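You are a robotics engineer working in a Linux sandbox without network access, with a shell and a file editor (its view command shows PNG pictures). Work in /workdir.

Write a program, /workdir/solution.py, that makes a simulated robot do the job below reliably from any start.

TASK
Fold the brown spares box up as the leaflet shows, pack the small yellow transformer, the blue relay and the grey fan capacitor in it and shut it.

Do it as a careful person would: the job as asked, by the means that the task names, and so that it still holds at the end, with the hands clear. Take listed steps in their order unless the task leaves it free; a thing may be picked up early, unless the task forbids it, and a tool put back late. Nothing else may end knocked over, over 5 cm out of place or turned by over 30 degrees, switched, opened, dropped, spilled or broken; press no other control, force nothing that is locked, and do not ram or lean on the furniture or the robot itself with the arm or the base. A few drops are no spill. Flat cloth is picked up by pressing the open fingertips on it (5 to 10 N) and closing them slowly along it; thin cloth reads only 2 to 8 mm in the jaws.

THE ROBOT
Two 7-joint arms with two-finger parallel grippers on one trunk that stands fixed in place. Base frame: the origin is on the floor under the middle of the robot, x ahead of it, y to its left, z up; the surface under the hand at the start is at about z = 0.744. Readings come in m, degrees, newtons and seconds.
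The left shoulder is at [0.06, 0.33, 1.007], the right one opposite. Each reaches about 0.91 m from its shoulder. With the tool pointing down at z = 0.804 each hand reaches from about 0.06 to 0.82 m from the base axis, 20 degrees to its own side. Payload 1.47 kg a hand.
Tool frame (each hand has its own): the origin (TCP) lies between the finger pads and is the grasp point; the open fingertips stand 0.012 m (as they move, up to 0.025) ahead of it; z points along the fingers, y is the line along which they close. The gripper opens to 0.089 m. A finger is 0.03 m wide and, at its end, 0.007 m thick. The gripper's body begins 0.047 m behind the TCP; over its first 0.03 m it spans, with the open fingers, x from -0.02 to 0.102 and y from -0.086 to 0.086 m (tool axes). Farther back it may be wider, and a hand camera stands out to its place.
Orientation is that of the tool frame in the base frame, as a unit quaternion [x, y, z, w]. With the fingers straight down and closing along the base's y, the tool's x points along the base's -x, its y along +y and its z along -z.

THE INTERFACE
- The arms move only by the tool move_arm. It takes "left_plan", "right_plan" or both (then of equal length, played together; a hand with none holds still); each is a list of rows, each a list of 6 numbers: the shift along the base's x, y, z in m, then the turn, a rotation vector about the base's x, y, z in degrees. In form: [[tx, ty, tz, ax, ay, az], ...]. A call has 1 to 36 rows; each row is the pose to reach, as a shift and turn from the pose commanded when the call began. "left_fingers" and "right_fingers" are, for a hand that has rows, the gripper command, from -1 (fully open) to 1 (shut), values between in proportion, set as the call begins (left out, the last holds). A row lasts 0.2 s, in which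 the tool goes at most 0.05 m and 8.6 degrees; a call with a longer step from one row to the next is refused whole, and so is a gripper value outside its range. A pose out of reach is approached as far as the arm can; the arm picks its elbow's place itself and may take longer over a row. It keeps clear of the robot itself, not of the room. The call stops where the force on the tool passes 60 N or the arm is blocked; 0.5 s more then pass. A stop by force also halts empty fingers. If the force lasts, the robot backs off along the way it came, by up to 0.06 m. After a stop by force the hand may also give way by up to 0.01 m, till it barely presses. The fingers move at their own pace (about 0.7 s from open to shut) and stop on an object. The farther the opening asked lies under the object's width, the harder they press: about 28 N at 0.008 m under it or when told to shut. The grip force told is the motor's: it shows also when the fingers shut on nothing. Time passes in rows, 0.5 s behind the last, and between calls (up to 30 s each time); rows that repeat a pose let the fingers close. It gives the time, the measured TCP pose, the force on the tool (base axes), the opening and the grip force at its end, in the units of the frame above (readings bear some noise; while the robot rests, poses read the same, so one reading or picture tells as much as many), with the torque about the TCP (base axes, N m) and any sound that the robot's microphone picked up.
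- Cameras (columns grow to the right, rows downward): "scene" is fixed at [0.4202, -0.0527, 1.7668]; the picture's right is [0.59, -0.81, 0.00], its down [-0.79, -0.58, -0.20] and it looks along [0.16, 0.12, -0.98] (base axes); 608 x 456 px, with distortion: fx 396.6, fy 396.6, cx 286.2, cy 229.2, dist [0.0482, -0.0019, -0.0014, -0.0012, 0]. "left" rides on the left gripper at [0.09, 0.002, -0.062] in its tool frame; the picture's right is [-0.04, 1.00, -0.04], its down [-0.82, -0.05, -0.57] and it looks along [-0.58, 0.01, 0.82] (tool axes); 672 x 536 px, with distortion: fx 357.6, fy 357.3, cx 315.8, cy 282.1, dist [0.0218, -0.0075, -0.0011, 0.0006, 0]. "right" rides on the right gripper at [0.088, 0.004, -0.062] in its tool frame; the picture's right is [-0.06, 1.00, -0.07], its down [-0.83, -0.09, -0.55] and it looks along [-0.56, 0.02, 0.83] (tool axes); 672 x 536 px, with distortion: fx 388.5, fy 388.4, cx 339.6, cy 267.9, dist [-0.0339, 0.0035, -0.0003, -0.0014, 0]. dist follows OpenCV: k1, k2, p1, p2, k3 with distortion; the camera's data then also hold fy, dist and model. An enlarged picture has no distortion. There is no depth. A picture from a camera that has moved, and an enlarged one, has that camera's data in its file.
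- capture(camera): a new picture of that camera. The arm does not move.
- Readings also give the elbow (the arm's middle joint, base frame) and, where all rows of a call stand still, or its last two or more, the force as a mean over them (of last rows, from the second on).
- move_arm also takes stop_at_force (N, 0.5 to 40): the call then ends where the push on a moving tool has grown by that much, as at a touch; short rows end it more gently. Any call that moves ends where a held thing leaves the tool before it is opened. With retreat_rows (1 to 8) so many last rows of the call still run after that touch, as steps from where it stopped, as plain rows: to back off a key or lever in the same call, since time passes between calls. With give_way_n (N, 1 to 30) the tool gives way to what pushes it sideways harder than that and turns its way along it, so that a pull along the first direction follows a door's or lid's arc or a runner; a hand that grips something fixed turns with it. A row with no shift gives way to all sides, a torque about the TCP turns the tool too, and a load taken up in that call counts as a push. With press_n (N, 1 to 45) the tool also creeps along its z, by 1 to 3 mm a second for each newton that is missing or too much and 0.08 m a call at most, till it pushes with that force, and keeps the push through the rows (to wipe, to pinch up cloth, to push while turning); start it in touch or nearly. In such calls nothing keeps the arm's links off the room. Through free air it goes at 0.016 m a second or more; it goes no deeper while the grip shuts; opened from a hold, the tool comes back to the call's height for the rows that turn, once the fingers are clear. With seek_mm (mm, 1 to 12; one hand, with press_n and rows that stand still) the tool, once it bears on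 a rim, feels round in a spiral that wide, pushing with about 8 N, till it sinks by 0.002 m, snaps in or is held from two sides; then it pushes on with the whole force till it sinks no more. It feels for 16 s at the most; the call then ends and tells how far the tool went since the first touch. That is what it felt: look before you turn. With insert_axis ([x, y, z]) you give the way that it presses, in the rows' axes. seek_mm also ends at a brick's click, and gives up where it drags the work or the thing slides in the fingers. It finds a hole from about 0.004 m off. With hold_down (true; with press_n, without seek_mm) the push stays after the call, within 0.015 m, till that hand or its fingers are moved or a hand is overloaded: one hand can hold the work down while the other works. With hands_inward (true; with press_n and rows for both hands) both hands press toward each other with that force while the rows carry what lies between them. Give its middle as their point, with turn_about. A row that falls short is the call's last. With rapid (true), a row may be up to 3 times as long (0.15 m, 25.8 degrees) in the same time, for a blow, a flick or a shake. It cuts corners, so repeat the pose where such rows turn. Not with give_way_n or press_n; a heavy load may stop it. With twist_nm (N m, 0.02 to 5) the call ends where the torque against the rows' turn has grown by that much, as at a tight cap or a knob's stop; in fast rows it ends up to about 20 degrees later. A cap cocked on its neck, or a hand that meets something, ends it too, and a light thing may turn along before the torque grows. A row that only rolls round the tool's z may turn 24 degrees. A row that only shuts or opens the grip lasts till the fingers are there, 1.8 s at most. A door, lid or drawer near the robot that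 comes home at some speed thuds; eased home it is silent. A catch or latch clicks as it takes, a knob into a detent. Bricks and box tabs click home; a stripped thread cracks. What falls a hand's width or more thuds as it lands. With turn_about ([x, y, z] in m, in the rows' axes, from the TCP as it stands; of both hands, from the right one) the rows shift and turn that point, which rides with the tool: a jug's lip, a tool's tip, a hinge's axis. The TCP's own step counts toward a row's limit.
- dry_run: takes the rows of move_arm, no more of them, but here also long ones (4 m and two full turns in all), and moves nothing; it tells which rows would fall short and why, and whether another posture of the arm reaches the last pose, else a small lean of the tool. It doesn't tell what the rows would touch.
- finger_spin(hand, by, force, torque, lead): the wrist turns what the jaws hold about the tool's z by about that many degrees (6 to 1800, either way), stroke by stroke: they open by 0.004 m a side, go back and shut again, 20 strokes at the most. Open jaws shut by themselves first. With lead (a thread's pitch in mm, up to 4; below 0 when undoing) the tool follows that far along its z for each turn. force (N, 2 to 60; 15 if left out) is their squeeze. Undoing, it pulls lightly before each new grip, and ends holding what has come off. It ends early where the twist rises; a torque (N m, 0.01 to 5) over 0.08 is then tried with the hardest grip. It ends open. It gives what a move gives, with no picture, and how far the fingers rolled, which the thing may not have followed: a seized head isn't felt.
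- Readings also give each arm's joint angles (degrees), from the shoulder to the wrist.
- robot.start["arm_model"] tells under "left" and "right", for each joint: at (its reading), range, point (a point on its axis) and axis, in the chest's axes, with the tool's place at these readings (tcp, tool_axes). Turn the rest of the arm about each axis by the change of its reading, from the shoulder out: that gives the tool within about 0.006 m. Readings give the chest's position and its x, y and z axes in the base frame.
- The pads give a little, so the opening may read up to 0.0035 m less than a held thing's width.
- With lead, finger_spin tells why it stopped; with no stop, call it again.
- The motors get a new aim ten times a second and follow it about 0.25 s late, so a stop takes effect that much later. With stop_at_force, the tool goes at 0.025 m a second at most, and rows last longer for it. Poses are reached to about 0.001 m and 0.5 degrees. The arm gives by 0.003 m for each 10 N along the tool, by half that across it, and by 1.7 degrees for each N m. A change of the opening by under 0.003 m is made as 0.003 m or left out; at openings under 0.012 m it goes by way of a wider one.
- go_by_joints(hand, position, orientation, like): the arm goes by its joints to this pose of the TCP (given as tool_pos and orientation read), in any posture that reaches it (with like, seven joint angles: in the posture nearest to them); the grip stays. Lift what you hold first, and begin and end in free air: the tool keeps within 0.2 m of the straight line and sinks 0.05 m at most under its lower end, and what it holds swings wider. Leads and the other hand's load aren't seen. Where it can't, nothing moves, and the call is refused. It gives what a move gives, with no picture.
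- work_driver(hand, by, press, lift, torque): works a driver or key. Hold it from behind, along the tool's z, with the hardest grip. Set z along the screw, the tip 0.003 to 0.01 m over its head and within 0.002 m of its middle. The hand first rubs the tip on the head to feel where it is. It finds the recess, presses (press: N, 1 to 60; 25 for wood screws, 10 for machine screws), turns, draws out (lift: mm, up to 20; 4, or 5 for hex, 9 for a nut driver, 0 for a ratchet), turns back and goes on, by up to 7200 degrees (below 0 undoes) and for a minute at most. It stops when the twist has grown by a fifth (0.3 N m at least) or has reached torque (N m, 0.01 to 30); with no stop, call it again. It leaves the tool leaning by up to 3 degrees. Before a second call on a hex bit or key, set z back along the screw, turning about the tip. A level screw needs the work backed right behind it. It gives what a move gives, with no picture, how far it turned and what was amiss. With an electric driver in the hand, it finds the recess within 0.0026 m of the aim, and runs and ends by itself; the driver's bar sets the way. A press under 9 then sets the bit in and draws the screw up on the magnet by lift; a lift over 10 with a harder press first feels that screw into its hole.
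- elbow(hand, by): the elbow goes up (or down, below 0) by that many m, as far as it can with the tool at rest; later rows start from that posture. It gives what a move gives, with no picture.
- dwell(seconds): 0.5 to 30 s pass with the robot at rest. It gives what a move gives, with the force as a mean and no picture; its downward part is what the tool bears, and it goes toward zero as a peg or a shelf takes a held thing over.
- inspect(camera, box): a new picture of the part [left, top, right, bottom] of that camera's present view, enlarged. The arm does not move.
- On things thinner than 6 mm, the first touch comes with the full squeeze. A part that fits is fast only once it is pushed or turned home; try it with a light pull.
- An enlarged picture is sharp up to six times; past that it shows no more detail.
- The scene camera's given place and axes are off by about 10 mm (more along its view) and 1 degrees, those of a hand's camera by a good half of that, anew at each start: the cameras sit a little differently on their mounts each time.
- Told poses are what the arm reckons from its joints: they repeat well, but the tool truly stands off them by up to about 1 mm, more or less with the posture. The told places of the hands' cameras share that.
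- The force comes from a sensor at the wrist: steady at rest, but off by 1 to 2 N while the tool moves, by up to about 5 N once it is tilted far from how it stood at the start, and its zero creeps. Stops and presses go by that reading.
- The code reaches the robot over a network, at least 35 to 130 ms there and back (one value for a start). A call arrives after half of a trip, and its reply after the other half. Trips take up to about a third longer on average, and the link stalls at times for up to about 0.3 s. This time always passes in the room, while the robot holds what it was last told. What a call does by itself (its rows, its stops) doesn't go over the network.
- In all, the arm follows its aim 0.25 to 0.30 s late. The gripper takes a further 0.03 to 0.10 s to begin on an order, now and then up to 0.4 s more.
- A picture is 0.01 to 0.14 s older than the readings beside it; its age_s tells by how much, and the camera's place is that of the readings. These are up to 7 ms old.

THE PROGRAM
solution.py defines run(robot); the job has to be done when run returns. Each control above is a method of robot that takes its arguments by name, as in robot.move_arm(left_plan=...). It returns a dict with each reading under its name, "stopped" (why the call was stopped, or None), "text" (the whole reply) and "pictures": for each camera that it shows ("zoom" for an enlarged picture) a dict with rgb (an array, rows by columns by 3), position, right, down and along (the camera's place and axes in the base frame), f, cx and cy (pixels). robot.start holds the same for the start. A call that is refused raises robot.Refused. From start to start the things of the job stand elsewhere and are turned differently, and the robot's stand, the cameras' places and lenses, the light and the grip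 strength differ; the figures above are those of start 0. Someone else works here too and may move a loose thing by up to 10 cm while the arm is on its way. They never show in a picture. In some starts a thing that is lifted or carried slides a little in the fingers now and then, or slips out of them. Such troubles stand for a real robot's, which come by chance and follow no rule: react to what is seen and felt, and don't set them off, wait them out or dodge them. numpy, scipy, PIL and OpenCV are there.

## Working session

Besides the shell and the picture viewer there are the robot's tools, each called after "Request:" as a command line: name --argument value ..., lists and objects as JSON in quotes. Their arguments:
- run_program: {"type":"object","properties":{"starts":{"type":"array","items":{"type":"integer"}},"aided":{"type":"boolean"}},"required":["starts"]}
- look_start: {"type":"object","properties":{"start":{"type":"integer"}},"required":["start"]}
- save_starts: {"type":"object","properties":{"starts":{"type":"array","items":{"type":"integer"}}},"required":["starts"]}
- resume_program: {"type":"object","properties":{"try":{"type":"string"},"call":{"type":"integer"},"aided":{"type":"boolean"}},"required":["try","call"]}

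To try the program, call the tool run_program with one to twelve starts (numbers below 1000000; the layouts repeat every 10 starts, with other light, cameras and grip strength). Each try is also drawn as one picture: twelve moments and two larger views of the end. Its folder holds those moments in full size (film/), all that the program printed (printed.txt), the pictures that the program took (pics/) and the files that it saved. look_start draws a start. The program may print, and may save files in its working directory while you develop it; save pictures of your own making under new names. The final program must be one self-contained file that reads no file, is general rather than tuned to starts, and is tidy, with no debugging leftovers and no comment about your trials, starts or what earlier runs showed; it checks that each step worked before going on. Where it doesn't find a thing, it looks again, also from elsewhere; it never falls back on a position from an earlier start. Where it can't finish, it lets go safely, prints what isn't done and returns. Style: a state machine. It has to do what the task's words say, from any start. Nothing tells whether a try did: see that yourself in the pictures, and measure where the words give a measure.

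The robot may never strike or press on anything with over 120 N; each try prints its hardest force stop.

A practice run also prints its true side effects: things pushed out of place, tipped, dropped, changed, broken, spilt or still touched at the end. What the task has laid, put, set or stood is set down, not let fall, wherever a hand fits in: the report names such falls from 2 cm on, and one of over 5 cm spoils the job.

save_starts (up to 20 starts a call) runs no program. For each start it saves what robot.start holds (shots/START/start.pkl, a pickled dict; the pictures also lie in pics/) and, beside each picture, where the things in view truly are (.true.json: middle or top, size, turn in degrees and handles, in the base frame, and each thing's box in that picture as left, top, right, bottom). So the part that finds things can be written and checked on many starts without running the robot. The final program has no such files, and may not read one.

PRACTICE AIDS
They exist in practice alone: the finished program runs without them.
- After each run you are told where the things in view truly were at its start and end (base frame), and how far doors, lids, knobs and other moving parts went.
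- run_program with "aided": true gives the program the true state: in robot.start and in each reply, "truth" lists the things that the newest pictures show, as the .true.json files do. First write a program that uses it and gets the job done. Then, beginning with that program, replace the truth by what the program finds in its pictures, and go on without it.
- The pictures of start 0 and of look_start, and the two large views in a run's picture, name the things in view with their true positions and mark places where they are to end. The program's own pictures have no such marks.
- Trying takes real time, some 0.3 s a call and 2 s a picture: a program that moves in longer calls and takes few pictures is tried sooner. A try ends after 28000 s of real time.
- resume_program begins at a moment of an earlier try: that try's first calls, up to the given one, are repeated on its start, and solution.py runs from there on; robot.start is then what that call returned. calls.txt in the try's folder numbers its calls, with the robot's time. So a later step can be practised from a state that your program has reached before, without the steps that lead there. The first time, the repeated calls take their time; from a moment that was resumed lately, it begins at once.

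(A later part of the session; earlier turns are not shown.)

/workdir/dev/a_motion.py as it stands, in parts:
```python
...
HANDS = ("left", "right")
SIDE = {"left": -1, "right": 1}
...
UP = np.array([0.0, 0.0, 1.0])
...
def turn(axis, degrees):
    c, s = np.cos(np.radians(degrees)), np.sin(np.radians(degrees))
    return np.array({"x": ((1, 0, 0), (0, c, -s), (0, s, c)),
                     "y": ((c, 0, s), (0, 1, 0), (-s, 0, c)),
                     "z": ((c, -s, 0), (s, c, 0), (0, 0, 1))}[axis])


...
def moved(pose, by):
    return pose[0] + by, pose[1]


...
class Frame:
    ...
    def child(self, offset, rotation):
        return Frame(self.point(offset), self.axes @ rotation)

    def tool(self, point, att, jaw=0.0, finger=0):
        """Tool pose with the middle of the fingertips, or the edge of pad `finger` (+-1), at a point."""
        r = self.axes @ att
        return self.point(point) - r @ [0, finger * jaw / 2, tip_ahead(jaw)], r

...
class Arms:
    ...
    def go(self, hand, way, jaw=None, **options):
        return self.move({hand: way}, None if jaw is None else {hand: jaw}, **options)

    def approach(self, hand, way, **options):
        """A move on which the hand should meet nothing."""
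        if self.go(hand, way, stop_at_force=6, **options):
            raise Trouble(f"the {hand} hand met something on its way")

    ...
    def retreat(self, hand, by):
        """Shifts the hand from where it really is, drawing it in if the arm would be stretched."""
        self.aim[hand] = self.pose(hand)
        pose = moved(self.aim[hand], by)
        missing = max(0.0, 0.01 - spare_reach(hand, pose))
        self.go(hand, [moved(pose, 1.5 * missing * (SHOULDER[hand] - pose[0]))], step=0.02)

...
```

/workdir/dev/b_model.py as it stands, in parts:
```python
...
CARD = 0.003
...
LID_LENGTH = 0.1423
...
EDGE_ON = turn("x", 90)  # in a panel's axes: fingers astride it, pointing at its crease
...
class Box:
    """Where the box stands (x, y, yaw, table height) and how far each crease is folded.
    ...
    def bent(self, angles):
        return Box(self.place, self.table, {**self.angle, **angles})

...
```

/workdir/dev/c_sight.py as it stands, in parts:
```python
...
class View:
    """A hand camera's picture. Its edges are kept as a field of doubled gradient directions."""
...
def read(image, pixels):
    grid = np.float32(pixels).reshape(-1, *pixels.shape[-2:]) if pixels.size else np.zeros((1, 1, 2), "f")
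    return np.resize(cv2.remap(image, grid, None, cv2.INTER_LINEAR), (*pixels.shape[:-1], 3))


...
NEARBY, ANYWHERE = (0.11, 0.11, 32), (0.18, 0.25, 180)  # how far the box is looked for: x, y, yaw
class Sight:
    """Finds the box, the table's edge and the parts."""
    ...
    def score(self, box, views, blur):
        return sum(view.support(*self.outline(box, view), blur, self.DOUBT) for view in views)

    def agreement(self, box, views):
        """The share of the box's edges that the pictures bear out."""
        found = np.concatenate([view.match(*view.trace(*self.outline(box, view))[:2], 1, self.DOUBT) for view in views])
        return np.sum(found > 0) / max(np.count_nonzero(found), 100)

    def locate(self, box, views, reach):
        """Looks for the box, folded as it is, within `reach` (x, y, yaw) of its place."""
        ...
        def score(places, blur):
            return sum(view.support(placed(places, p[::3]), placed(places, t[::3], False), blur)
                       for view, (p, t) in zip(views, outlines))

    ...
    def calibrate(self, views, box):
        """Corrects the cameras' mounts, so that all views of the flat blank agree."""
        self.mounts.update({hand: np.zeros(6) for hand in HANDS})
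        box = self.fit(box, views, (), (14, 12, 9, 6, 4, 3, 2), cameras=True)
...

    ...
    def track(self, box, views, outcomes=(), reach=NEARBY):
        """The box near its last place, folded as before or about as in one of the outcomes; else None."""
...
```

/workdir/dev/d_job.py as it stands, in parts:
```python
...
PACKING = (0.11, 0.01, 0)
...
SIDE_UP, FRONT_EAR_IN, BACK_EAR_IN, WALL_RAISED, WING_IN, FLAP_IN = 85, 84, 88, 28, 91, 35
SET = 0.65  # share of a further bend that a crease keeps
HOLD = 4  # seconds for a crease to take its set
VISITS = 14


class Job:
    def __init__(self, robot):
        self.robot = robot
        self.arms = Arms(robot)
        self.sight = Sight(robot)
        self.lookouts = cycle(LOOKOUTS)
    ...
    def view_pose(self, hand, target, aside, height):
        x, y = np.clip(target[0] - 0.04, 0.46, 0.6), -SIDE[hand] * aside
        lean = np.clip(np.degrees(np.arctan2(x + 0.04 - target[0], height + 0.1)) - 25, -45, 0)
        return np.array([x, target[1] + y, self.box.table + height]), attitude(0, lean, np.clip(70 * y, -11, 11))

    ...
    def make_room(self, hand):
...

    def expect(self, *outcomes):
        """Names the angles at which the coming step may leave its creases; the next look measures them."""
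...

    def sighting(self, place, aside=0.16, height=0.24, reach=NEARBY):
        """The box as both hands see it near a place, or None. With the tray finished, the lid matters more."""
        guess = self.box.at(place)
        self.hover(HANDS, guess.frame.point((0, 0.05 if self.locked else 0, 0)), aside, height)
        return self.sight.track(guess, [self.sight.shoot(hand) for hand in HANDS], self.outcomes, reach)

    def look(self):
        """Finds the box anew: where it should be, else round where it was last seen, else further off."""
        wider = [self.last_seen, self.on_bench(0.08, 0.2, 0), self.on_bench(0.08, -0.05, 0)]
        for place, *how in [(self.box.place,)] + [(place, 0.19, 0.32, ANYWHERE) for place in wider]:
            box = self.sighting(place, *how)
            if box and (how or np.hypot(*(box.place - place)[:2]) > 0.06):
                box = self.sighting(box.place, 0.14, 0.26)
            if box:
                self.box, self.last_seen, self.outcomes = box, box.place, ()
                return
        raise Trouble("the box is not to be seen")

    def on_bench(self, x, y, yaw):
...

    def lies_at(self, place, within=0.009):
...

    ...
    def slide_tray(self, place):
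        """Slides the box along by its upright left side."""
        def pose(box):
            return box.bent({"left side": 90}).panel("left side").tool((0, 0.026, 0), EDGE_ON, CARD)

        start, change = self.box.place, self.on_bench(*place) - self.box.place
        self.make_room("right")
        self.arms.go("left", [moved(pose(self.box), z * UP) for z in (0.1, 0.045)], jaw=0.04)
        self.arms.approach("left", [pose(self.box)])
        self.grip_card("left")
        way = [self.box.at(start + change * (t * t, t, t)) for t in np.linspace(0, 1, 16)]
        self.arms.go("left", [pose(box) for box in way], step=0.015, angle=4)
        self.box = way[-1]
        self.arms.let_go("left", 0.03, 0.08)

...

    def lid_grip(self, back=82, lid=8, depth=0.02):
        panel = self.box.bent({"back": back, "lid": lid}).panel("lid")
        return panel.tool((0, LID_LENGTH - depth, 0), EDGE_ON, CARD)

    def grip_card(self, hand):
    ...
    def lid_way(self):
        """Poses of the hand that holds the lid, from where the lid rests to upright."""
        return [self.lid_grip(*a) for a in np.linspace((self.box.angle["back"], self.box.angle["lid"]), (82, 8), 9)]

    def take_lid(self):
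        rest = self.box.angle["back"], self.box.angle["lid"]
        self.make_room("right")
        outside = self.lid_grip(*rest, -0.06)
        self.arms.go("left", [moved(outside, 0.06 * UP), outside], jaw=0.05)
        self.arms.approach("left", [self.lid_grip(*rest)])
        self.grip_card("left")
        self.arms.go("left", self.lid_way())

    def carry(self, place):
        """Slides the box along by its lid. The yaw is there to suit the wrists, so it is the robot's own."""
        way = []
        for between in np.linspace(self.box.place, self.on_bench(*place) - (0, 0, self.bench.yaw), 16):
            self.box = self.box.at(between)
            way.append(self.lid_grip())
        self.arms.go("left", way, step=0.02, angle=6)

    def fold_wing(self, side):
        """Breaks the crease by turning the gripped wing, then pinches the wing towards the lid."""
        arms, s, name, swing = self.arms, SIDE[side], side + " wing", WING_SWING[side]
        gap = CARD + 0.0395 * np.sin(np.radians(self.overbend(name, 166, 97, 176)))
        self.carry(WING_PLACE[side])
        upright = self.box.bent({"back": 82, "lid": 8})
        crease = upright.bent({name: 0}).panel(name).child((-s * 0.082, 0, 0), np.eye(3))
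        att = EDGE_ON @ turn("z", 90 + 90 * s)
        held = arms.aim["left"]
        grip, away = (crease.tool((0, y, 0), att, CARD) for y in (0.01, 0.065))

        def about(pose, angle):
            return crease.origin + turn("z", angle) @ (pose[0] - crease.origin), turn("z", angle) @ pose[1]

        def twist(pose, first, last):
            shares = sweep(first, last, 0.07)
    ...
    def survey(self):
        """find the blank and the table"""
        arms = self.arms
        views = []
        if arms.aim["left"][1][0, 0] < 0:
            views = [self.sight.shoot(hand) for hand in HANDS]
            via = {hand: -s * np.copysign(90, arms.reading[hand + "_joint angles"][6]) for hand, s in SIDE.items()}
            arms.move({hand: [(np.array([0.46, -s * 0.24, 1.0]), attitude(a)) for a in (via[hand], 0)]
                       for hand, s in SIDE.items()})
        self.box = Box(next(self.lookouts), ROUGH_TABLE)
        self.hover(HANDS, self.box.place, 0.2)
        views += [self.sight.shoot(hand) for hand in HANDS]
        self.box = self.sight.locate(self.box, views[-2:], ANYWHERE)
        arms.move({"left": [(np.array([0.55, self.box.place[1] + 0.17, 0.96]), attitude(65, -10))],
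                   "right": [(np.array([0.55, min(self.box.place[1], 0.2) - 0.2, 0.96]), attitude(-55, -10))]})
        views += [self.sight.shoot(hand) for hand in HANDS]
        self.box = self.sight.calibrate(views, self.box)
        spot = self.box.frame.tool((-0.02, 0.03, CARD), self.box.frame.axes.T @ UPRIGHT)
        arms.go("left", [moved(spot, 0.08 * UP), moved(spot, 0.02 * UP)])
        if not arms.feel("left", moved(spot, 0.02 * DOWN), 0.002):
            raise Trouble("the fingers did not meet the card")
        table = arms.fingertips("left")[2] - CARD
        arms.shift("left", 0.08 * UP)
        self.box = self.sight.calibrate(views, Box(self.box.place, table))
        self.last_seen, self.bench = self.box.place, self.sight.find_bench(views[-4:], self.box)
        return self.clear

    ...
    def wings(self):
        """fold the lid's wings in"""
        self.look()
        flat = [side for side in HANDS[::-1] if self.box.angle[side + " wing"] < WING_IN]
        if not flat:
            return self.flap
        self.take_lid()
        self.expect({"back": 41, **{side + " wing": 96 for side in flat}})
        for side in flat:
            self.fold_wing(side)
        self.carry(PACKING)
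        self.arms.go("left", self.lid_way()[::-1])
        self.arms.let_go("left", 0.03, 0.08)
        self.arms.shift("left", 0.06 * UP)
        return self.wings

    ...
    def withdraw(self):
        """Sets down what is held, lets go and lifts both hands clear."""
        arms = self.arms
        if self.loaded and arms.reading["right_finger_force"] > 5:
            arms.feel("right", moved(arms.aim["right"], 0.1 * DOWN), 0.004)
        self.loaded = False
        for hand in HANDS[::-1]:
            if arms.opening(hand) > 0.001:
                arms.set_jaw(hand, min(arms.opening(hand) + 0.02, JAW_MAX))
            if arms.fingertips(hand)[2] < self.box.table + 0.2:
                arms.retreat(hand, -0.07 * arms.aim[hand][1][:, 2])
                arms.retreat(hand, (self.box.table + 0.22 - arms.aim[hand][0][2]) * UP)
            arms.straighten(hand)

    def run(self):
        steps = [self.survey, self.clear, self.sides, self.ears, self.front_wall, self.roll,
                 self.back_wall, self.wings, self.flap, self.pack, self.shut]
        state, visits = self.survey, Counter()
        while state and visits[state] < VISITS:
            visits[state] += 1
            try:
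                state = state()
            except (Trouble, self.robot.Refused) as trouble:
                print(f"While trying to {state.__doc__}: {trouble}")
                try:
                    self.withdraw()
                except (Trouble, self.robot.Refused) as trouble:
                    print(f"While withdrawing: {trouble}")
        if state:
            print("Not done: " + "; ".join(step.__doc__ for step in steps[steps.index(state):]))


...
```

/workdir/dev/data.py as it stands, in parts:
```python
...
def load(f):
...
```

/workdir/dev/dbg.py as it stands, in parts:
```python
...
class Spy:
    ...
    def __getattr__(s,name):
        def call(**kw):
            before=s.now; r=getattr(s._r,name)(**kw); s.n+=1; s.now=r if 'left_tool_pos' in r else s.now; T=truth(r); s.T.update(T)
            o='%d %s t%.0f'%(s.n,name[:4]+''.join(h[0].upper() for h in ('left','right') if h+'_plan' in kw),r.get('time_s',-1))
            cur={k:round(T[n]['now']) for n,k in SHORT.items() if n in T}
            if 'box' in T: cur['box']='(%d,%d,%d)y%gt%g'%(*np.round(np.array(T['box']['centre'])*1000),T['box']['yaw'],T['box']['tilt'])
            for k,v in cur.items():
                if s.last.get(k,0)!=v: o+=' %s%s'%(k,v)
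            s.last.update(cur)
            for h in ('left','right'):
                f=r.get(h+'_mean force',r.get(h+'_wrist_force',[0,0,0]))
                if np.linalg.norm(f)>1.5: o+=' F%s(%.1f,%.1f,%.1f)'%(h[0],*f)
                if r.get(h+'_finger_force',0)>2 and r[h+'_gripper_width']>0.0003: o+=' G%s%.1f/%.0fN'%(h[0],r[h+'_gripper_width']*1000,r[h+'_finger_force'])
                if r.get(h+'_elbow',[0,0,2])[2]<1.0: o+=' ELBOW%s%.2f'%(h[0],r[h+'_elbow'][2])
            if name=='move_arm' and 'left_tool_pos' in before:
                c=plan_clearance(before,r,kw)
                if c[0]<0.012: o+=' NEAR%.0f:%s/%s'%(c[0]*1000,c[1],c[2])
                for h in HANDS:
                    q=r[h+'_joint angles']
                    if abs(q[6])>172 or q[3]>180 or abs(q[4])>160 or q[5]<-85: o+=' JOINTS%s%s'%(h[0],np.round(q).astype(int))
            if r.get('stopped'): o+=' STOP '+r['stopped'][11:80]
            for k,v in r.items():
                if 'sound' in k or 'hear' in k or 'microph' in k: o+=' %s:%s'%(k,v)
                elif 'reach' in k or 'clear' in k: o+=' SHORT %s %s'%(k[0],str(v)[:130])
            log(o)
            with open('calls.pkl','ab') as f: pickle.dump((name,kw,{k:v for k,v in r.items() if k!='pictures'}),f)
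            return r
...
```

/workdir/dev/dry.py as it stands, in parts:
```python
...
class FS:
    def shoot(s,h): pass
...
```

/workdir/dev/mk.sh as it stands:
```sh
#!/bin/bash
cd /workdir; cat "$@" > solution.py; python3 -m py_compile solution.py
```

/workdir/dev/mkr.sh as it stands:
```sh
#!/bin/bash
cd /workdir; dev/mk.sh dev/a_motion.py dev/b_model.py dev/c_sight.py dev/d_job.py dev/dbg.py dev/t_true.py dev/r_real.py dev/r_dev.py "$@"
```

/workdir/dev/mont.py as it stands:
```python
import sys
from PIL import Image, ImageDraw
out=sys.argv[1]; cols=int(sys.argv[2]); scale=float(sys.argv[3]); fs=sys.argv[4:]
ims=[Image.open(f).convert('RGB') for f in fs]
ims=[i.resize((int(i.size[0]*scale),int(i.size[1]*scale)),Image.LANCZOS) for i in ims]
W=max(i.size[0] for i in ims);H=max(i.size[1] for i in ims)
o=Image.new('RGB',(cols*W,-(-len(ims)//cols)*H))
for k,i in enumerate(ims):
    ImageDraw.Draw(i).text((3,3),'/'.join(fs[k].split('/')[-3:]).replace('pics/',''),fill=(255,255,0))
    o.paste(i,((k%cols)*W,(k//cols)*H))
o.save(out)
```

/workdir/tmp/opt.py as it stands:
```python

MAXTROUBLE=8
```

View /workdir/tmp/m1.png

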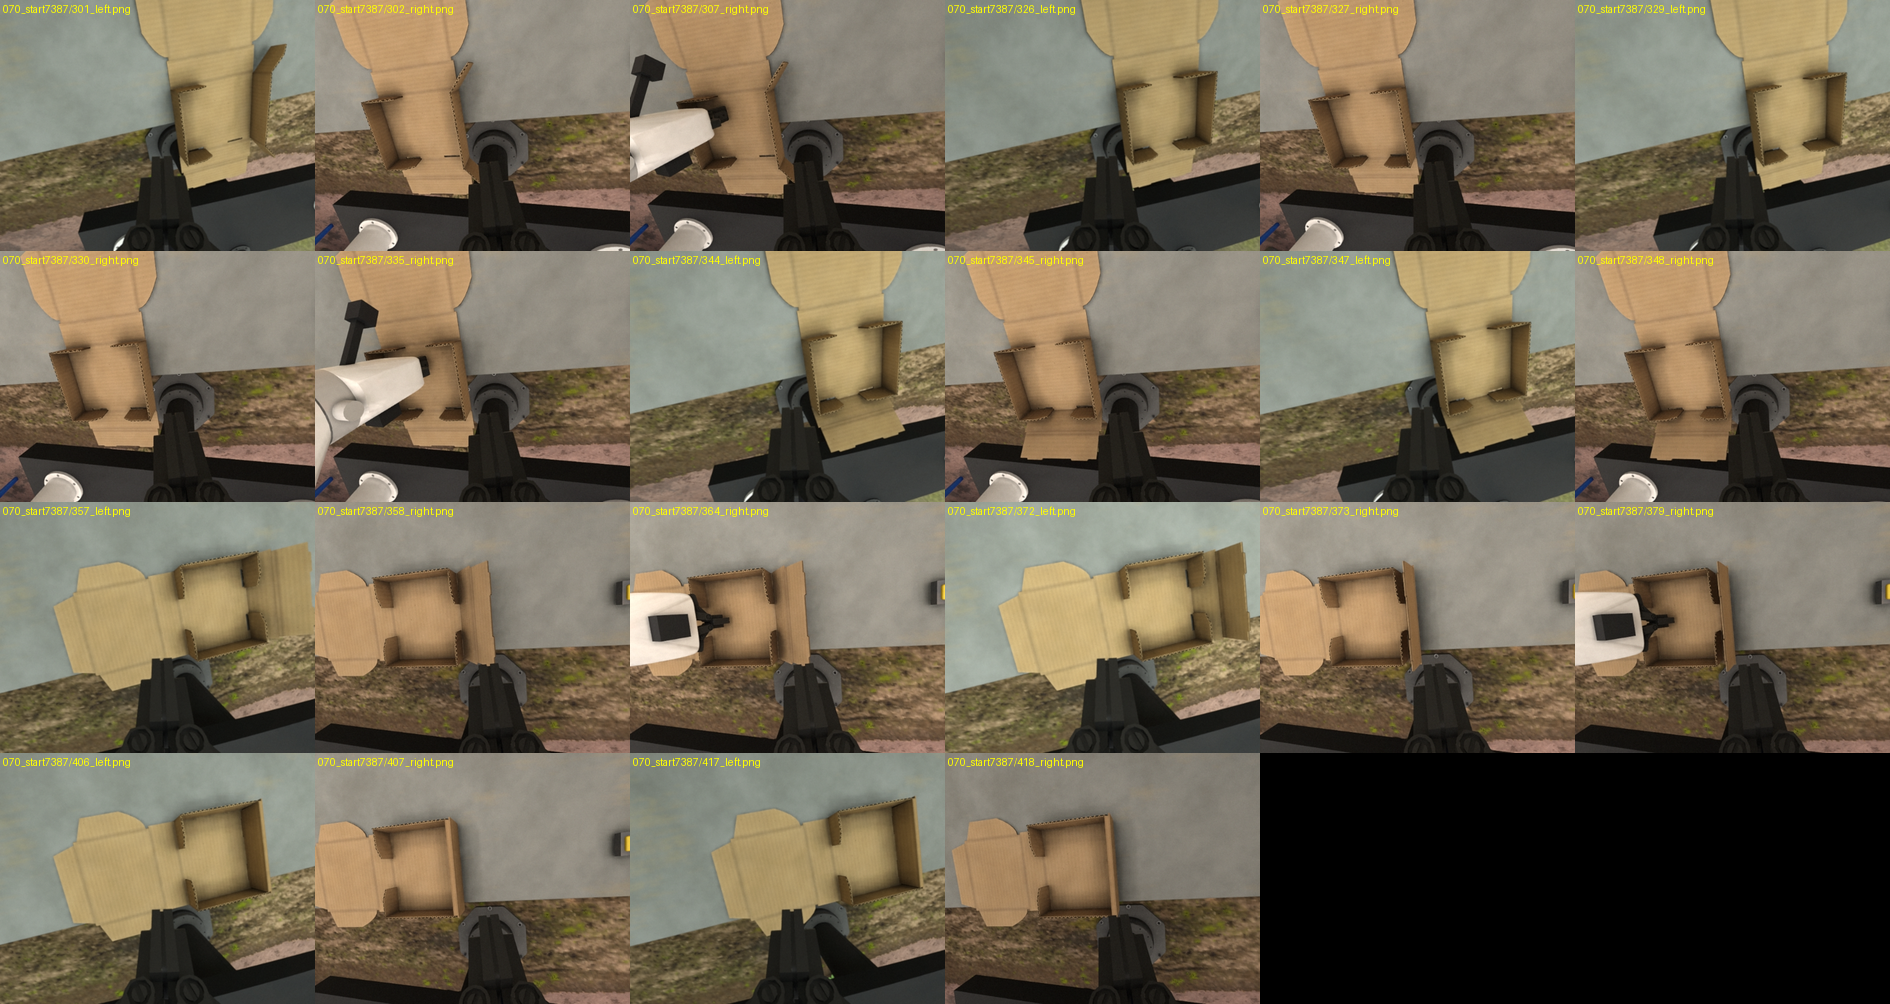

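```bash
cd /workdir && sed -n 362,440p runs/070_start7387/calls.txt | sed 's/move_arm/m/; s/ s / /' | paste - - - - - - - - ; python3 dev/mont.py tmp/m1.png 6 0.47 $(ls runs/070_start7387/pics/*.png | awk -F/ '{split($NF,a,"_"); if(a[1]>420)print}' | head -18); echo; sed -n 1,265p runs/070_start7387/calls.txt | grep -n dwell | tr '\n' ' '
```

```text
362 722.9 m	363 725.7 m	364 726.6 m	365 728.4 m	366 729.3 go_by_joints	367 729.4 capture	368 729.6 capture	369 731.0 m
370 731.8 go_by_joints	371 731.9 capture	372 732.0 capture	373 734.5 m	374 737.1 m	375 738.1 m	376 739.7 m	377 739.8 capture
378 742.3 m	379 745.6 m	380 751.6 m	381 756.2 dwell	382 761.6 m	383 763.0 m	384 764.2 m	385 766.2 m
386 767.1 go_by_joints	387 767.1 capture	388 767.3 capture	389 770.2 m	390 771.0 go_by_joints	391 771.1 capture	392 771.2 capture	393 773.8 m
394 776.1 m	395 780.0 m	396 781.5 m	397 784.0 m	398 790.8 m	399 794.0 m	400 796.8 m	401 798.2 m
402 799.7 m	403 801.3 m	404 804.6 go_by_joints	405 805.8 m	406 807.2 m	407 808.5 m	408 811.7 m	409 815.6 go_by_joints
410 815.7 capture	411 815.8 capture	412 819.0 m	413 820.4 go_by_joints	414 820.5 capture	415 820.6 capture	416 835.6 m	417 835.7 capture
418 835.9 capture	419 852.3 m	420 852.4 capture	421 852.5 capture	422 868.2 m	423 869.6 m	424 869.7 capture	425 869.8 capture
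426 873.7 m	427 875.3 go_by_joints	428 878.9 m	429 882.7 m	430 884.1 m	431 885.5 m	432 886.7 m	433 889.9 m
434 891.1 go_by_joints	435 891.2 capture	436 891.4 capture	437 893.3 m	438 894.3 go_by_joints	439 894.4 capture	440 894.6 capture	

213:213 396.1 s dwell 227:227 431.9 s dwell 245:245 470.4 s dwell 250:250 487.9 s dwell 
```

View /workdir/tmp/m1.png

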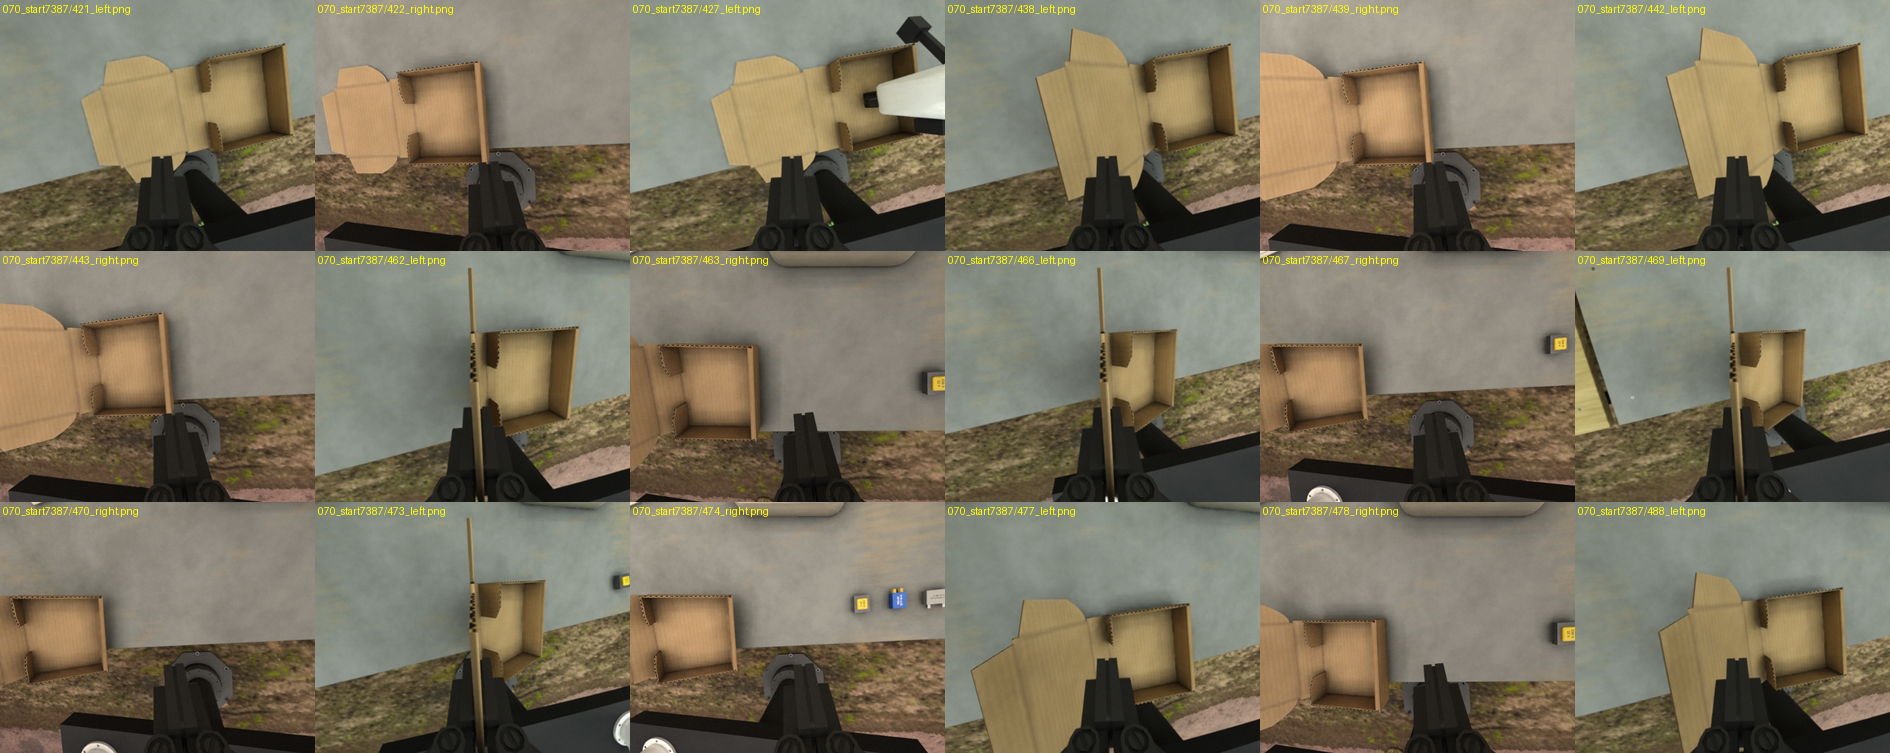

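```bash
cd /workdir
cat > solution.py <<'E'
import numpy as np
def run(robot):
    r=robot.start
    for k,v in r.items():
        if k not in('pictures','truth','text','arm_model'): print(k,v)
    for c in ('scene','right','left'): robot.capture(camera=c)
E
sed -n 14,214p runs/070_start7387/calls.txt | awk '{printf "%s", ($4=="move_arm"?"m":$4=="capture"?"C":$4=="go_by_joints"?"j":"D"); if($1%20==0) printf " [%d] ",$1}'; echo; ls runs/070_start7387/pics/*_left.png | head -16 | xargs -n1 basename | tr '\n' ' '; python3 dev/mont.py tmp/m1.png 5 0.5 $(ls runs/070_start7387/pics/*_left.png | sed -n 5,14p)
```

```text
mmmCmCm [20] CmCmCmCmmmmmmmmmmCmC [40] mmCmCjmmmmmmmmmmCmCm [60] mCmCjmmmmmmmmmmCmCmm [80] CCmmmmmmmmmmCCmmmmmm [100] mmmmmmmmCCmjCCmjCCmm [120] mmmmmmmmmmmmjCCmCCmj [140] CCmmmmmmmmmmmmmmjCCm [160] CCmCCmmmmmmmmmmmmmmj [180] CCmCCmCCmmmmmmmmmmmm [200] mmjCCmmmmCmmDm
000_left.png 001_left.png 007_left.png 011_left.png 102_left.png 116_left.png 135_left.png 139_left.png 144_left.png 164_left.png 167_left.png 172_left.png 191_left.png 194_left.png 197_left.png 216_left.png 
```

Request:
resume_program --try "070_start7387" --call 401 --aided true

```text
start 7387: the program ran to its end; ended at 799 s after 3 calls; force stops 0; side effects: spares lid is still touched; spares flap is still touched; picture: runs/071_start7387/film.png
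truly, at the start (base frame, m): brown spares box middle [0.643, 0.256, 0.75], turned -4.0 degrees; small yellow transformer middle [0.53, 0.068, 0.761], turned 124.0 degrees; brown spares box inside top [0.643, 0.258, 0.752], turned -4.0 degrees; blue relay middle [0.659, 0.057, 0.759], turned -10.0 degrees; grey fan capacitor middle [0.687, -0.109, 0.758], turned 80.0 degrees; brown spares box left side middle [0.532, 0.264, 0.75], turned to 0.0 degrees (shut 90.0, open 0.0); brown spares box left front ear middle [0.525, 0.162, 0.75], turned to -0.0 degrees (shut 90.0, open 0.0); brown spares box left back ear middle [0.54, 0.364, 0.75], turned to 0.0 degrees (shut 90.0, open 0.0); brown spares box front wall middle [0.635, 0.156, 0.75], turned to -0.0 degrees (shut 90.0, open 0.0); brown spares box wall top middle [0.633, 0.129, 0.75], turned to -0.0 degrees (shut 90.0, open 0.0); brown spares box left lid wing middle [0.557, 0.462, 0.75], turned to 0.0 degrees (shut 90.0, open 0.0); brown spares box inner wall middle [0.632, 0.102, 0.75], turned to 0.0 degrees (shut 90.0, open 0.0); brown spares box back wall middle [0.65, 0.357, 0.75], turned to -0.0 degrees (shut 90.0, open 0.0)
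truly, at the end (base frame, m): brown spares box middle [0.509, 0.222, 0.808], turned -91.0 degrees; small yellow transformer middle [0.542, -0.283, 0.761], turned -176.0 degrees; brown spares box inside top [0.511, 0.221, 0.809], turned -91.0 degrees; grey fan capacitor middle [0.549, -0.432, 0.758], turned 94.0 degrees; brown spares box lid flap middle [0.605, 0.082, 0.962], turned to 4.1 degrees (shut 90.0, open 0.0); brown spares box lid middle [0.603, 0.143, 0.895], turned to 16.4 degrees (shut 90.0, open 0.0); brown spares box right lid wing middle [0.602, 0.066, 0.83], turned to 0.4 degrees (shut 90.0, open 0.0); brown spares box left lid wing middle [0.604, 0.215, 0.964], turned to 1.5 degrees (shut 90.0, open 0.0); brown spares box back wall middle [0.593, 0.206, 0.825], turned to 71.4 degrees (shut 90.0, open 0.0); brown spares box right back ear middle [0.582, 0.162, 0.786], turned to 90.2 degrees (shut 90.0, open 0.0); brown spares box left back ear middle [0.582, 0.249, 0.865], turned to 91.3 degrees (shut 90.0, open 0.0); brown spares box right side middle [0.508, 0.142, 0.768], turned to 91.3 degrees (shut 90.0, open 0.0); brown spares box left side middle [0.51, 0.27, 0.884], turned to 90.0 degrees (shut 90.0, open 0.0); brown spares box wall top middle [0.435, 0.19, 0.844], turned to 82.3 degrees (shut 90.0, open 0.0); brown spares box inner wall middle [0.439, 0.206, 0.827], turned to 96.8 degrees (shut 90.0, open 0.0); brown spares box front wall middle [0.432, 0.207, 0.826], turned to 89.5 degrees (shut 90.0, open 0.0)
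truly, parts that move: brown spares box left side turns from 90 (shut) to 0 (open) degrees: 0 at the start, 0 to 159.7 on the way, 90 at the end; brown spares box left front ear turns from 90 (shut) to 0 (open) degrees: -0 at the start, -74 to 153.5 on the way, 89.6 at the end; brown spares box left back ear turns from 90 (shut) to 0 (open) degrees: 0 at the start, -74.8 to 158 on the way, 91.3 at the end; brown spares box front wall turns from 90 (shut) to 0 (open) degrees: -0 at the start, -1.5 to 90.6 on the way, 89.5 at the end; brown spares box wall top turns from 90 (shut) to 0 (open) degrees: -0 at the start, -0.4 to 98.6 on the way, 82.3 at the end; brown spares box left lid wing turns from 90 (shut) to 0 (open) degrees: 0 at the start, 0 to 2.3 on the way, 1.5 at the end; brown spares box inner wall turns from 90 (shut) to 0 (open) degrees: 0 at the start, -0.4 to 109.7 on the way, 96.8 at the end; brown spares box back wall turns from 90 (shut) to 0 (open) degrees: -0 at the start, -1.1 to 89.9 on the way, 71.4 at the end
stopped None
time_s 798.2
left_tool_pos [0.6047, 0.0853, 0.9545]
left_orientation [0.707, -0.705, -0.037, -0.038]
left_wrist_force [0.7, 9.0, 16.7]
left_mean force [0.63, 9.21, 16.65]
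left_wrist_torque [3.16, 0.5, -0.32]
left_gripper_width 0.0037
left_finger_force 25.1
left_joint angles [39.1, 28.8, -17.2, 81.1, 2.7, 73.6, -67.0]
left_elbow [0.2129, 0.225, 1.2398]
right_tool_pos [0.601, -0.0406, 0.8802]
right_orientation [0.5, 0.5, 0.5, -0.5]
right_wrist_force [-0.9, 0.6, 2.0]
right_mean force [-1.06, 0.63, 1.87]
right_wrist_torque [-0.34, 0.06, -0.13]
right_gripper_width 0.0
right_finger_force 22.9
right_joint angles [22.7, 46.6, -22.2, 101.7, 104.9, 99.1, -143.9]
right_elbow [0.295, -0.2529, 1.173]
right joints allow a turn about the tool's z of [320.0, -30.0]
chest position [-0.0004, 0.0002, 1.0071]
chest axes [[1.0, 0.0, 0.0003], [0.0, 1.0, -0.0001], [-0.0003, 0.0001, 1.0]]
```

View /workdir/tmp/m1.png

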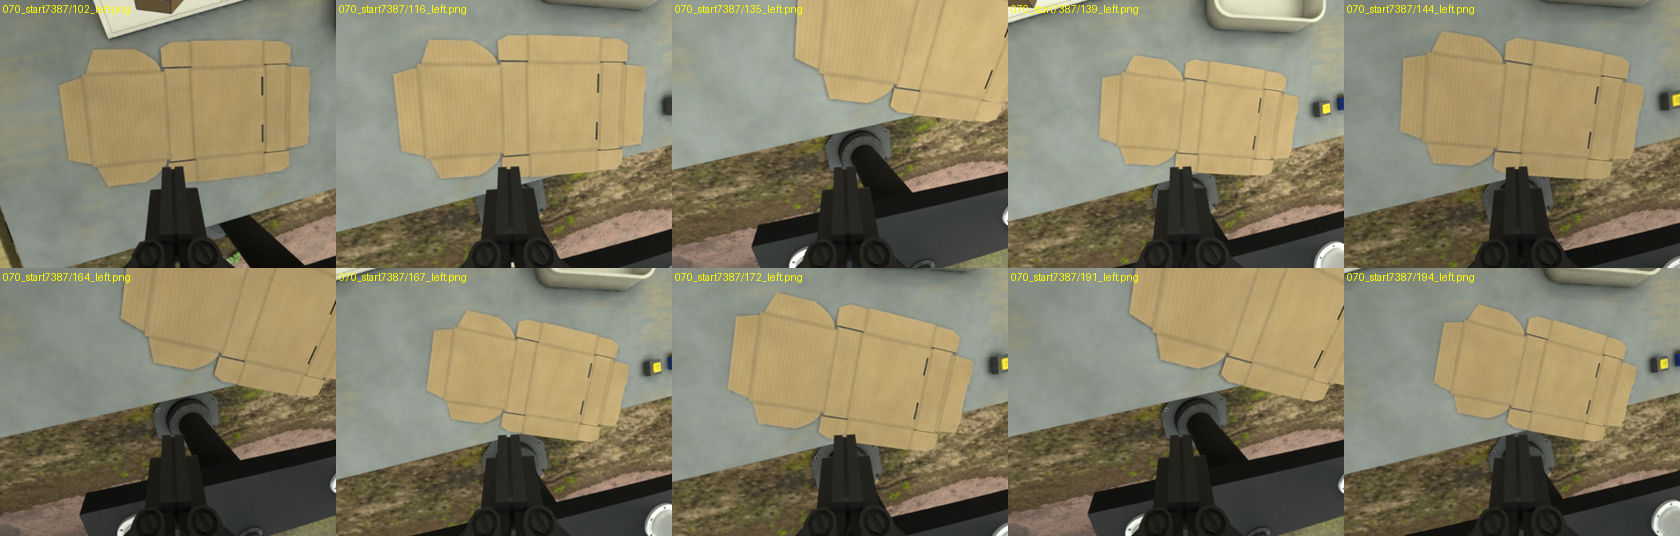

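```bash
cd /workdir
for d in runs/064_start2[3-9] runs/064_start3[0-2]; do grep -A16 "== wings" $d/log.txt | grep "moveL.*Gl" | head -3 | sed 's/.*\(Fl([^)]*)\).*/\1/; s/^[0-9]* moveL.*/-/' | tr '\n' ' '; echo; done; cat runs/070_start7387/pics/488_left.json | tr -d ' \n' | cut -c1-500; echo; ls runs/070_start7387/pics/*.png | head -9 | xargs -n1 basename | tr '\n' ' '; ls runs/070_start7387/pics/*.png | tail -26 | xargs -n1 basename | tr '\n' ' '
```

```text
- - - 
- - - 
- Fl(-0.8,0.6,1.6) Fl(0.3,0.3,2.4) 
- Fl(-0.2,0.9,3.1) Fl(1.1,1.2,4.3) 
- - - 
- - - 
- Fl(-0.8,-0.1,1.7) Fl(-0.6,-0.7,2.9) 
- - Fl(-0.2,0.6,2.5) 
Fl(-0.5,1.2,1.0) Fl(0.1,0.5,2.3) Fl(0.1,1.0,3.1) 
- Fl(0.4,0.2,1.5) Fl(0.3,0.4,3.2) 
{"position":[0.5605,0.3031,1.0796],"right":[-0.1298,-0.981,0.1443],"down":[-0.9829,0.1466,0.112],"along":[-0.131,-0.1273,-0.9831],"f":337.7,"cx":331.3,"cy":274.2,"fy":337.3,"dist":[0.003,-0.0104,0.0001,-0.001,0],"model":"radial","age_s":0.081}

000_left.png 000_right.png 000_scene.png 001_left.png 002_right.png 007_left.png 008_right.png 011_left.png 012_right.png 488_left.png 489_right.png 492_left.png 493_right.png 497_left.png 498_right.png 508_left.png 509_right.png 518_left.png 519_right.png 529_left.png 530_right.png 539_left.png 540_right.png 549_left.png 550_right.png 559_left.png 560_right.png 570_left.png 571_right.png 580_left.png 581_right.png 590_left.png 591_right.png 601_left.png 602_right.png 
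```

```bash
cd /workdir && cp dev/d_job.py tmp/d_job_070.py && python3 - <<'E'
p='dev/d_job.py'; s=open(p).read()
def rep(a,b):
    global s
    assert s.count(a)==1,a
    s=s.replace(a,b)
rep("""SET = 0.65  # share""","""SET = 0.65  # share""")
rep("""VISITS = 14
""","""VISITS = 14

# Angles of the back wall and the lid while the lid is held upright, and how far it is lifted then:
# pressed on the table, the box would wedge as it is slid along.
LID_HELD = (82, 8, 0.005)
TRAY_CREASES = [f"{hand} {name}" for name in ("side", "front ear", "back ear") for hand in HANDS] + ["front", "inner"]
LID_CREASES = ["back", "lid", "flap", "left wing", "right wing"]
""")
rep("""        x, y = np.clip(target[0] - 0.04, 0.46, 0.6), -SIDE[hand] * aside
""","""        x, y = max(np.clip(target[0] - 0.04, 0.46, 0.6), target[0] - 0.08), -SIDE[hand] * aside
""")
rep("""    def sighting(self, place""","""    def expect_anything(self):
        \"\"\"After a mishap, any crease that is still free may have moved.\"\"\"
        free = {name: self.box.angle[name] for name in (LID_CREASES if self.locked else TRAY_CREASES)}
        self.expect(*({**free, **outcome} for outcome in self.outcomes or [{}]))

    def sighting(self, place""")
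rep("""    def lid_grip(self, back=82, lid=8, depth=0.02):
        panel = self.box.bent({"back": back, "lid": lid}).panel("lid")
        return panel.tool((0, LID_LENGTH - depth, 0), EDGE_ON, CARD)
""","""    def lid_grip(self, back, lid, out):
        panel = self.box.bent({"back": back, "lid": lid}).panel("lid")
        return panel.tool((0, LID_LENGTH - 0.02 + out, 0), EDGE_ON, CARD)
""")
rep("""np.linspace((self.box.angle["back"], self.box.angle["lid"]), (82, 8), 9)]""",
    """np.linspace((self.box.angle["back"], self.box.angle["lid"], 0), LID_HELD, 9)]""")
rep("""        rest = self.box.angle["back"], self.box.angle["lid"]
        self.make_room("right")
        outside = self.lid_grip(*rest, -0.06)
        self.arms.go("left", [moved(outside, 0.06 * UP), outside], jaw=0.05)
        self.arms.approach("left", [self.lid_grip(*rest)])
""","""        self.make_room("right")
        outside = self.lid_grip(self.box.angle["back"], self.box.angle["lid"], 0.08)
        self.arms.go("left", [moved(outside, 0.06 * UP), outside], jaw=0.05)
        self.arms.approach("left", self.lid_way()[:1])
""")
rep("way.append(self.lid_grip())","way.append(self.lid_grip(*LID_HELD))")
rep("""        upright = self.box.bent({"back": 82, "lid": 8})
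        crease = upright.bent({name: 0}).panel(name).child((-s * 0.082, 0, 0), np.eye(3))
""","""        back, lid, lift = LID_HELD
        wing = self.box.bent({"back": back, "lid": lid, name: 0}).panel(name)
        crease = wing.child((-s * (0.082 + lift), 0, 0), np.eye(3))
""")
rep("""        if not flat:
            return self.flap
        self.take_lid()
""","""        if not self.lies_at(PACKING, 0.06 if flat else 0.025):
            self.slide_tray(PACKING)
            return self.wings
        if not flat:
            return self.flap
        self.take_lid()
""")
rep("""            return box.bent({"left side": 90}).panel("left side").tool((0, 0.026, 0), EDGE_ON, CARD)

        start, change = self.box.place, self.on_bench(*place) - self.box.place
""","""            return box.bent({"left side": 90}).panel("left side").tool((0, 0.026, 0), att, CARD)

        start, change = self.box.place, self.on_bench(*place) - self.box.place
        att = EDGE_ON @ turn("z", 180 * (start[2] > 25))
""")
rep("""                arms.retreat(hand, (self.box.table + 0.22 - arms.aim[hand][0][2]) * UP)
""","""                arms.retreat(hand, max(self.box.table + 0.22 - arms.aim[hand][0][2], 0.02) * UP)
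""")
rep("""                print(f"While trying to {state.__doc__}: {trouble}")
""","""                print(f"While trying to {state.__doc__}: {trouble}")
                self.expect_anything()
""")
open(p,'w').write(s)
E
dev/mk.sh dev/a_motion.py dev/b_model.py dev/c_sight.py dev/d_job.py; cp solution.py tmp/cur.py
cat > dev/off.py <<'E'
"""offline sight on a clean run's pictures"""
import sys,json,glob,time; sys.path.insert(0,'/workdir/tmp')
from cur import *
from PIL import Image
class Off:
    def __init__(s,run,table):
        s.d='/workdir/runs/%s/pics/'%run; s.S=Sight(None)
        n=[f[len(s.d):-4] for f in sorted(glob.glob(s.d+'*.png'))][3:9]; V=s.views(*n)
        b=s.S.locate(Box((0.6,0.18,0),0.744),V[2:4],ANYWHERE); b=s.S.calibrate(V,b); s.box=s.S.calibrate(V,Box(b.place,table))
    def views(s,*names):
        out=[]
        for n in names:
            if isinstance(n,int): n=glob.glob(s.d+'%03d_*.png'%n)[0][len(s.d):-4]
            p=json.load(open(s.d+n+'.json')); p['rgb']=np.array(Image.open(s.d+n+'.png').convert('RGB')); out.append(View(p,n[4:],s.S.mounts))
        return out
TRAY={**{n:90 for n in TRAY_CREASES},'inner':179}
def show(b,names): return b and (np.round(b.place*(1000,1000,1),1).tolist(),{n:round(float(b.angle[n])) for n in names})
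E
cat > tmp/o1.py <<'E'
import sys; sys.path.insert(0,'/workdir/dev')
from off import *
o=Off('070_start7387',0.7487)
b=Box((0.5,0.1,0),0.7487).bent({**TRAY,'back':41})
old=o.S.track(b,o.views(488,489),[{'back':41,'left wing':96,'right wing':96}],ANYWHERE); print('old',show(old,LID_CREASES))
for n in (492,497,508): old=o.S.track(old,o.views(n,n+1)); print('old',n,show(old,LID_CREASES))
for n in (488,492,497,508):
    free={k:b.angle[k] for k in LID_CREASES}; t=time.time()
    b=o.S.track(b,o.views(n,n+1),[free]); print('new',n,show(b,LID_CREASES),round(time.time()-t,1))
E
python3 tmp/o1.py
```

```text
old ([482.0, 118.3, -0.0], {'back': 50, 'lid': 0, 'flap': 0, 'left wing': 0, 'right wing': 0})
old 492 ([482.0, 118.1, 0.0], {'back': 50, 'lid': 0, 'flap': 0, 'left wing': 0, 'right wing': 0})
old 497 ([482.1, 118.5, 0.0], {'back': 50, 'lid': 0, 'flap': 0, 'left wing': 0, 'right wing': 0})
old 508 ([482.0, 118.4, 0.1], {'back': 50, 'lid': 0, 'flap': 0, 'left wing': 0, 'right wing': 0})
new 488 ([482.1, 118.3, -0.0], {'back': 48, 'lid': 4, 'flap': 2, 'left wing': -1, 'right wing': -1}) 2.1
new 492 ([482.1, 118.2, 0.0], {'back': 48, 'lid': 4, 'flap': 1, 'left wing': -1, 'right wing': -1}) 2.1
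new 497 ([482.3, 118.5, -0.0], {'back': 47, 'lid': 6, 'flap': 2, 'left wing': -1, 'right wing': -3}) 2.1
new 508 ([482.2, 118.4, 0.0], {'back': 46, 'lid': 6, 'flap': 1, 'left wing': 0, 'right wing': -4}) 2.1
```

```bash
cd /workdir && cat > tmp/o1.py <<'E'
import sys; sys.path.insert(0,'/workdir/dev')
from off import *
o=Off('070_start7387',0.7487)
b=Box((0.52,0.075,-90),0.7487).bent({**TRAY,'back':41})
oc=[{'back':41,'left wing':96,'right wing':96}]
for reach in (NEARBY,ANYWHERE):
    V=o.views(477,478); t=time.time(); x=o.S.track(b,V,oc,reach); print(show(x,LID_CREASES),o.S.agreement(x,V),o.S.score(x,V,1.5),time.time()-t)
    V=o.views(488,489); x=o.S.track(x,V); print('  ',show(x,LID_CREASES),x and o.S.agreement(x,V))
E
python3 tmp/o1.py; for v in v1 v2; do cat runs/06[46]_*/log.txt | grep "SEE track $v" | grep -o "agr [0-9.]*" | cut -d' ' -f2 | sort -n | awk '{a[NR]=$1}END{print NR,a[1],a[2],a[3],a[int(NR*0.05)],a[int(NR/2)],a[NR]}'; done
```

```text
([494.2, 127.1, -89.3], {'back': 87, 'lid': 0, 'flap': 0, 'left wing': 0, 'right wing': 2}) 0.4821073558648111 34.77992832719553 1.660869836807251
   None None
([481.9, 118.9, 0.0], {'back': 52, 'lid': 0, 'flap': 0, 'left wing': -1, 'right wing': -1}) 0.7521645021645021 210.99306092035766 10.56296992301941
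   ([482.0, 118.4, 0.0], {'back': 52, 'lid': 0, 'flap': 0, 'left wing': -1, 'right wing': -1}) 0.7
96 0.59 0.59 0.59 0.60 0.69 0.80
337 0.59 0.59 0.64 0.66 0.77 0.96
```

```bash
cd /workdir && python3 - <<'E'
p='dev/d_job.py'; s=open(p).read()
def rep(a,b):
    global s
    assert s.count(a)==1,a
    s=s.replace(a,b)
rep("def sighting(self, place, aside=0.16, height=0.24, reach=NEARBY):","def sighting(self, place, aside=0.16, height=0.24):")
rep("""        return self.sight.track(guess, [self.sight.shoot(hand) for hand in HANDS], self.outcomes, reach)
""","""        views = [self.sight.shoot(hand) for hand in HANDS]
        box = self.sight.track(guess, views, self.outcomes)
        # The tray is nearly square, so a middling match may be a quarter turn off.
        if box and self.sight.agreement(box, views) > 0.65:
            return box
        return self.sight.track(guess, views, self.outcomes, ANYWHERE)
""")
rep("[(place, 0.19, 0.32, ANYWHERE) for place in wider]","[(place, 0.19, 0.32) for place in wider]")
open(p,'w').write(s)
E
dev/mkr.sh tmp/opt.py
```

```text
(no output)
```

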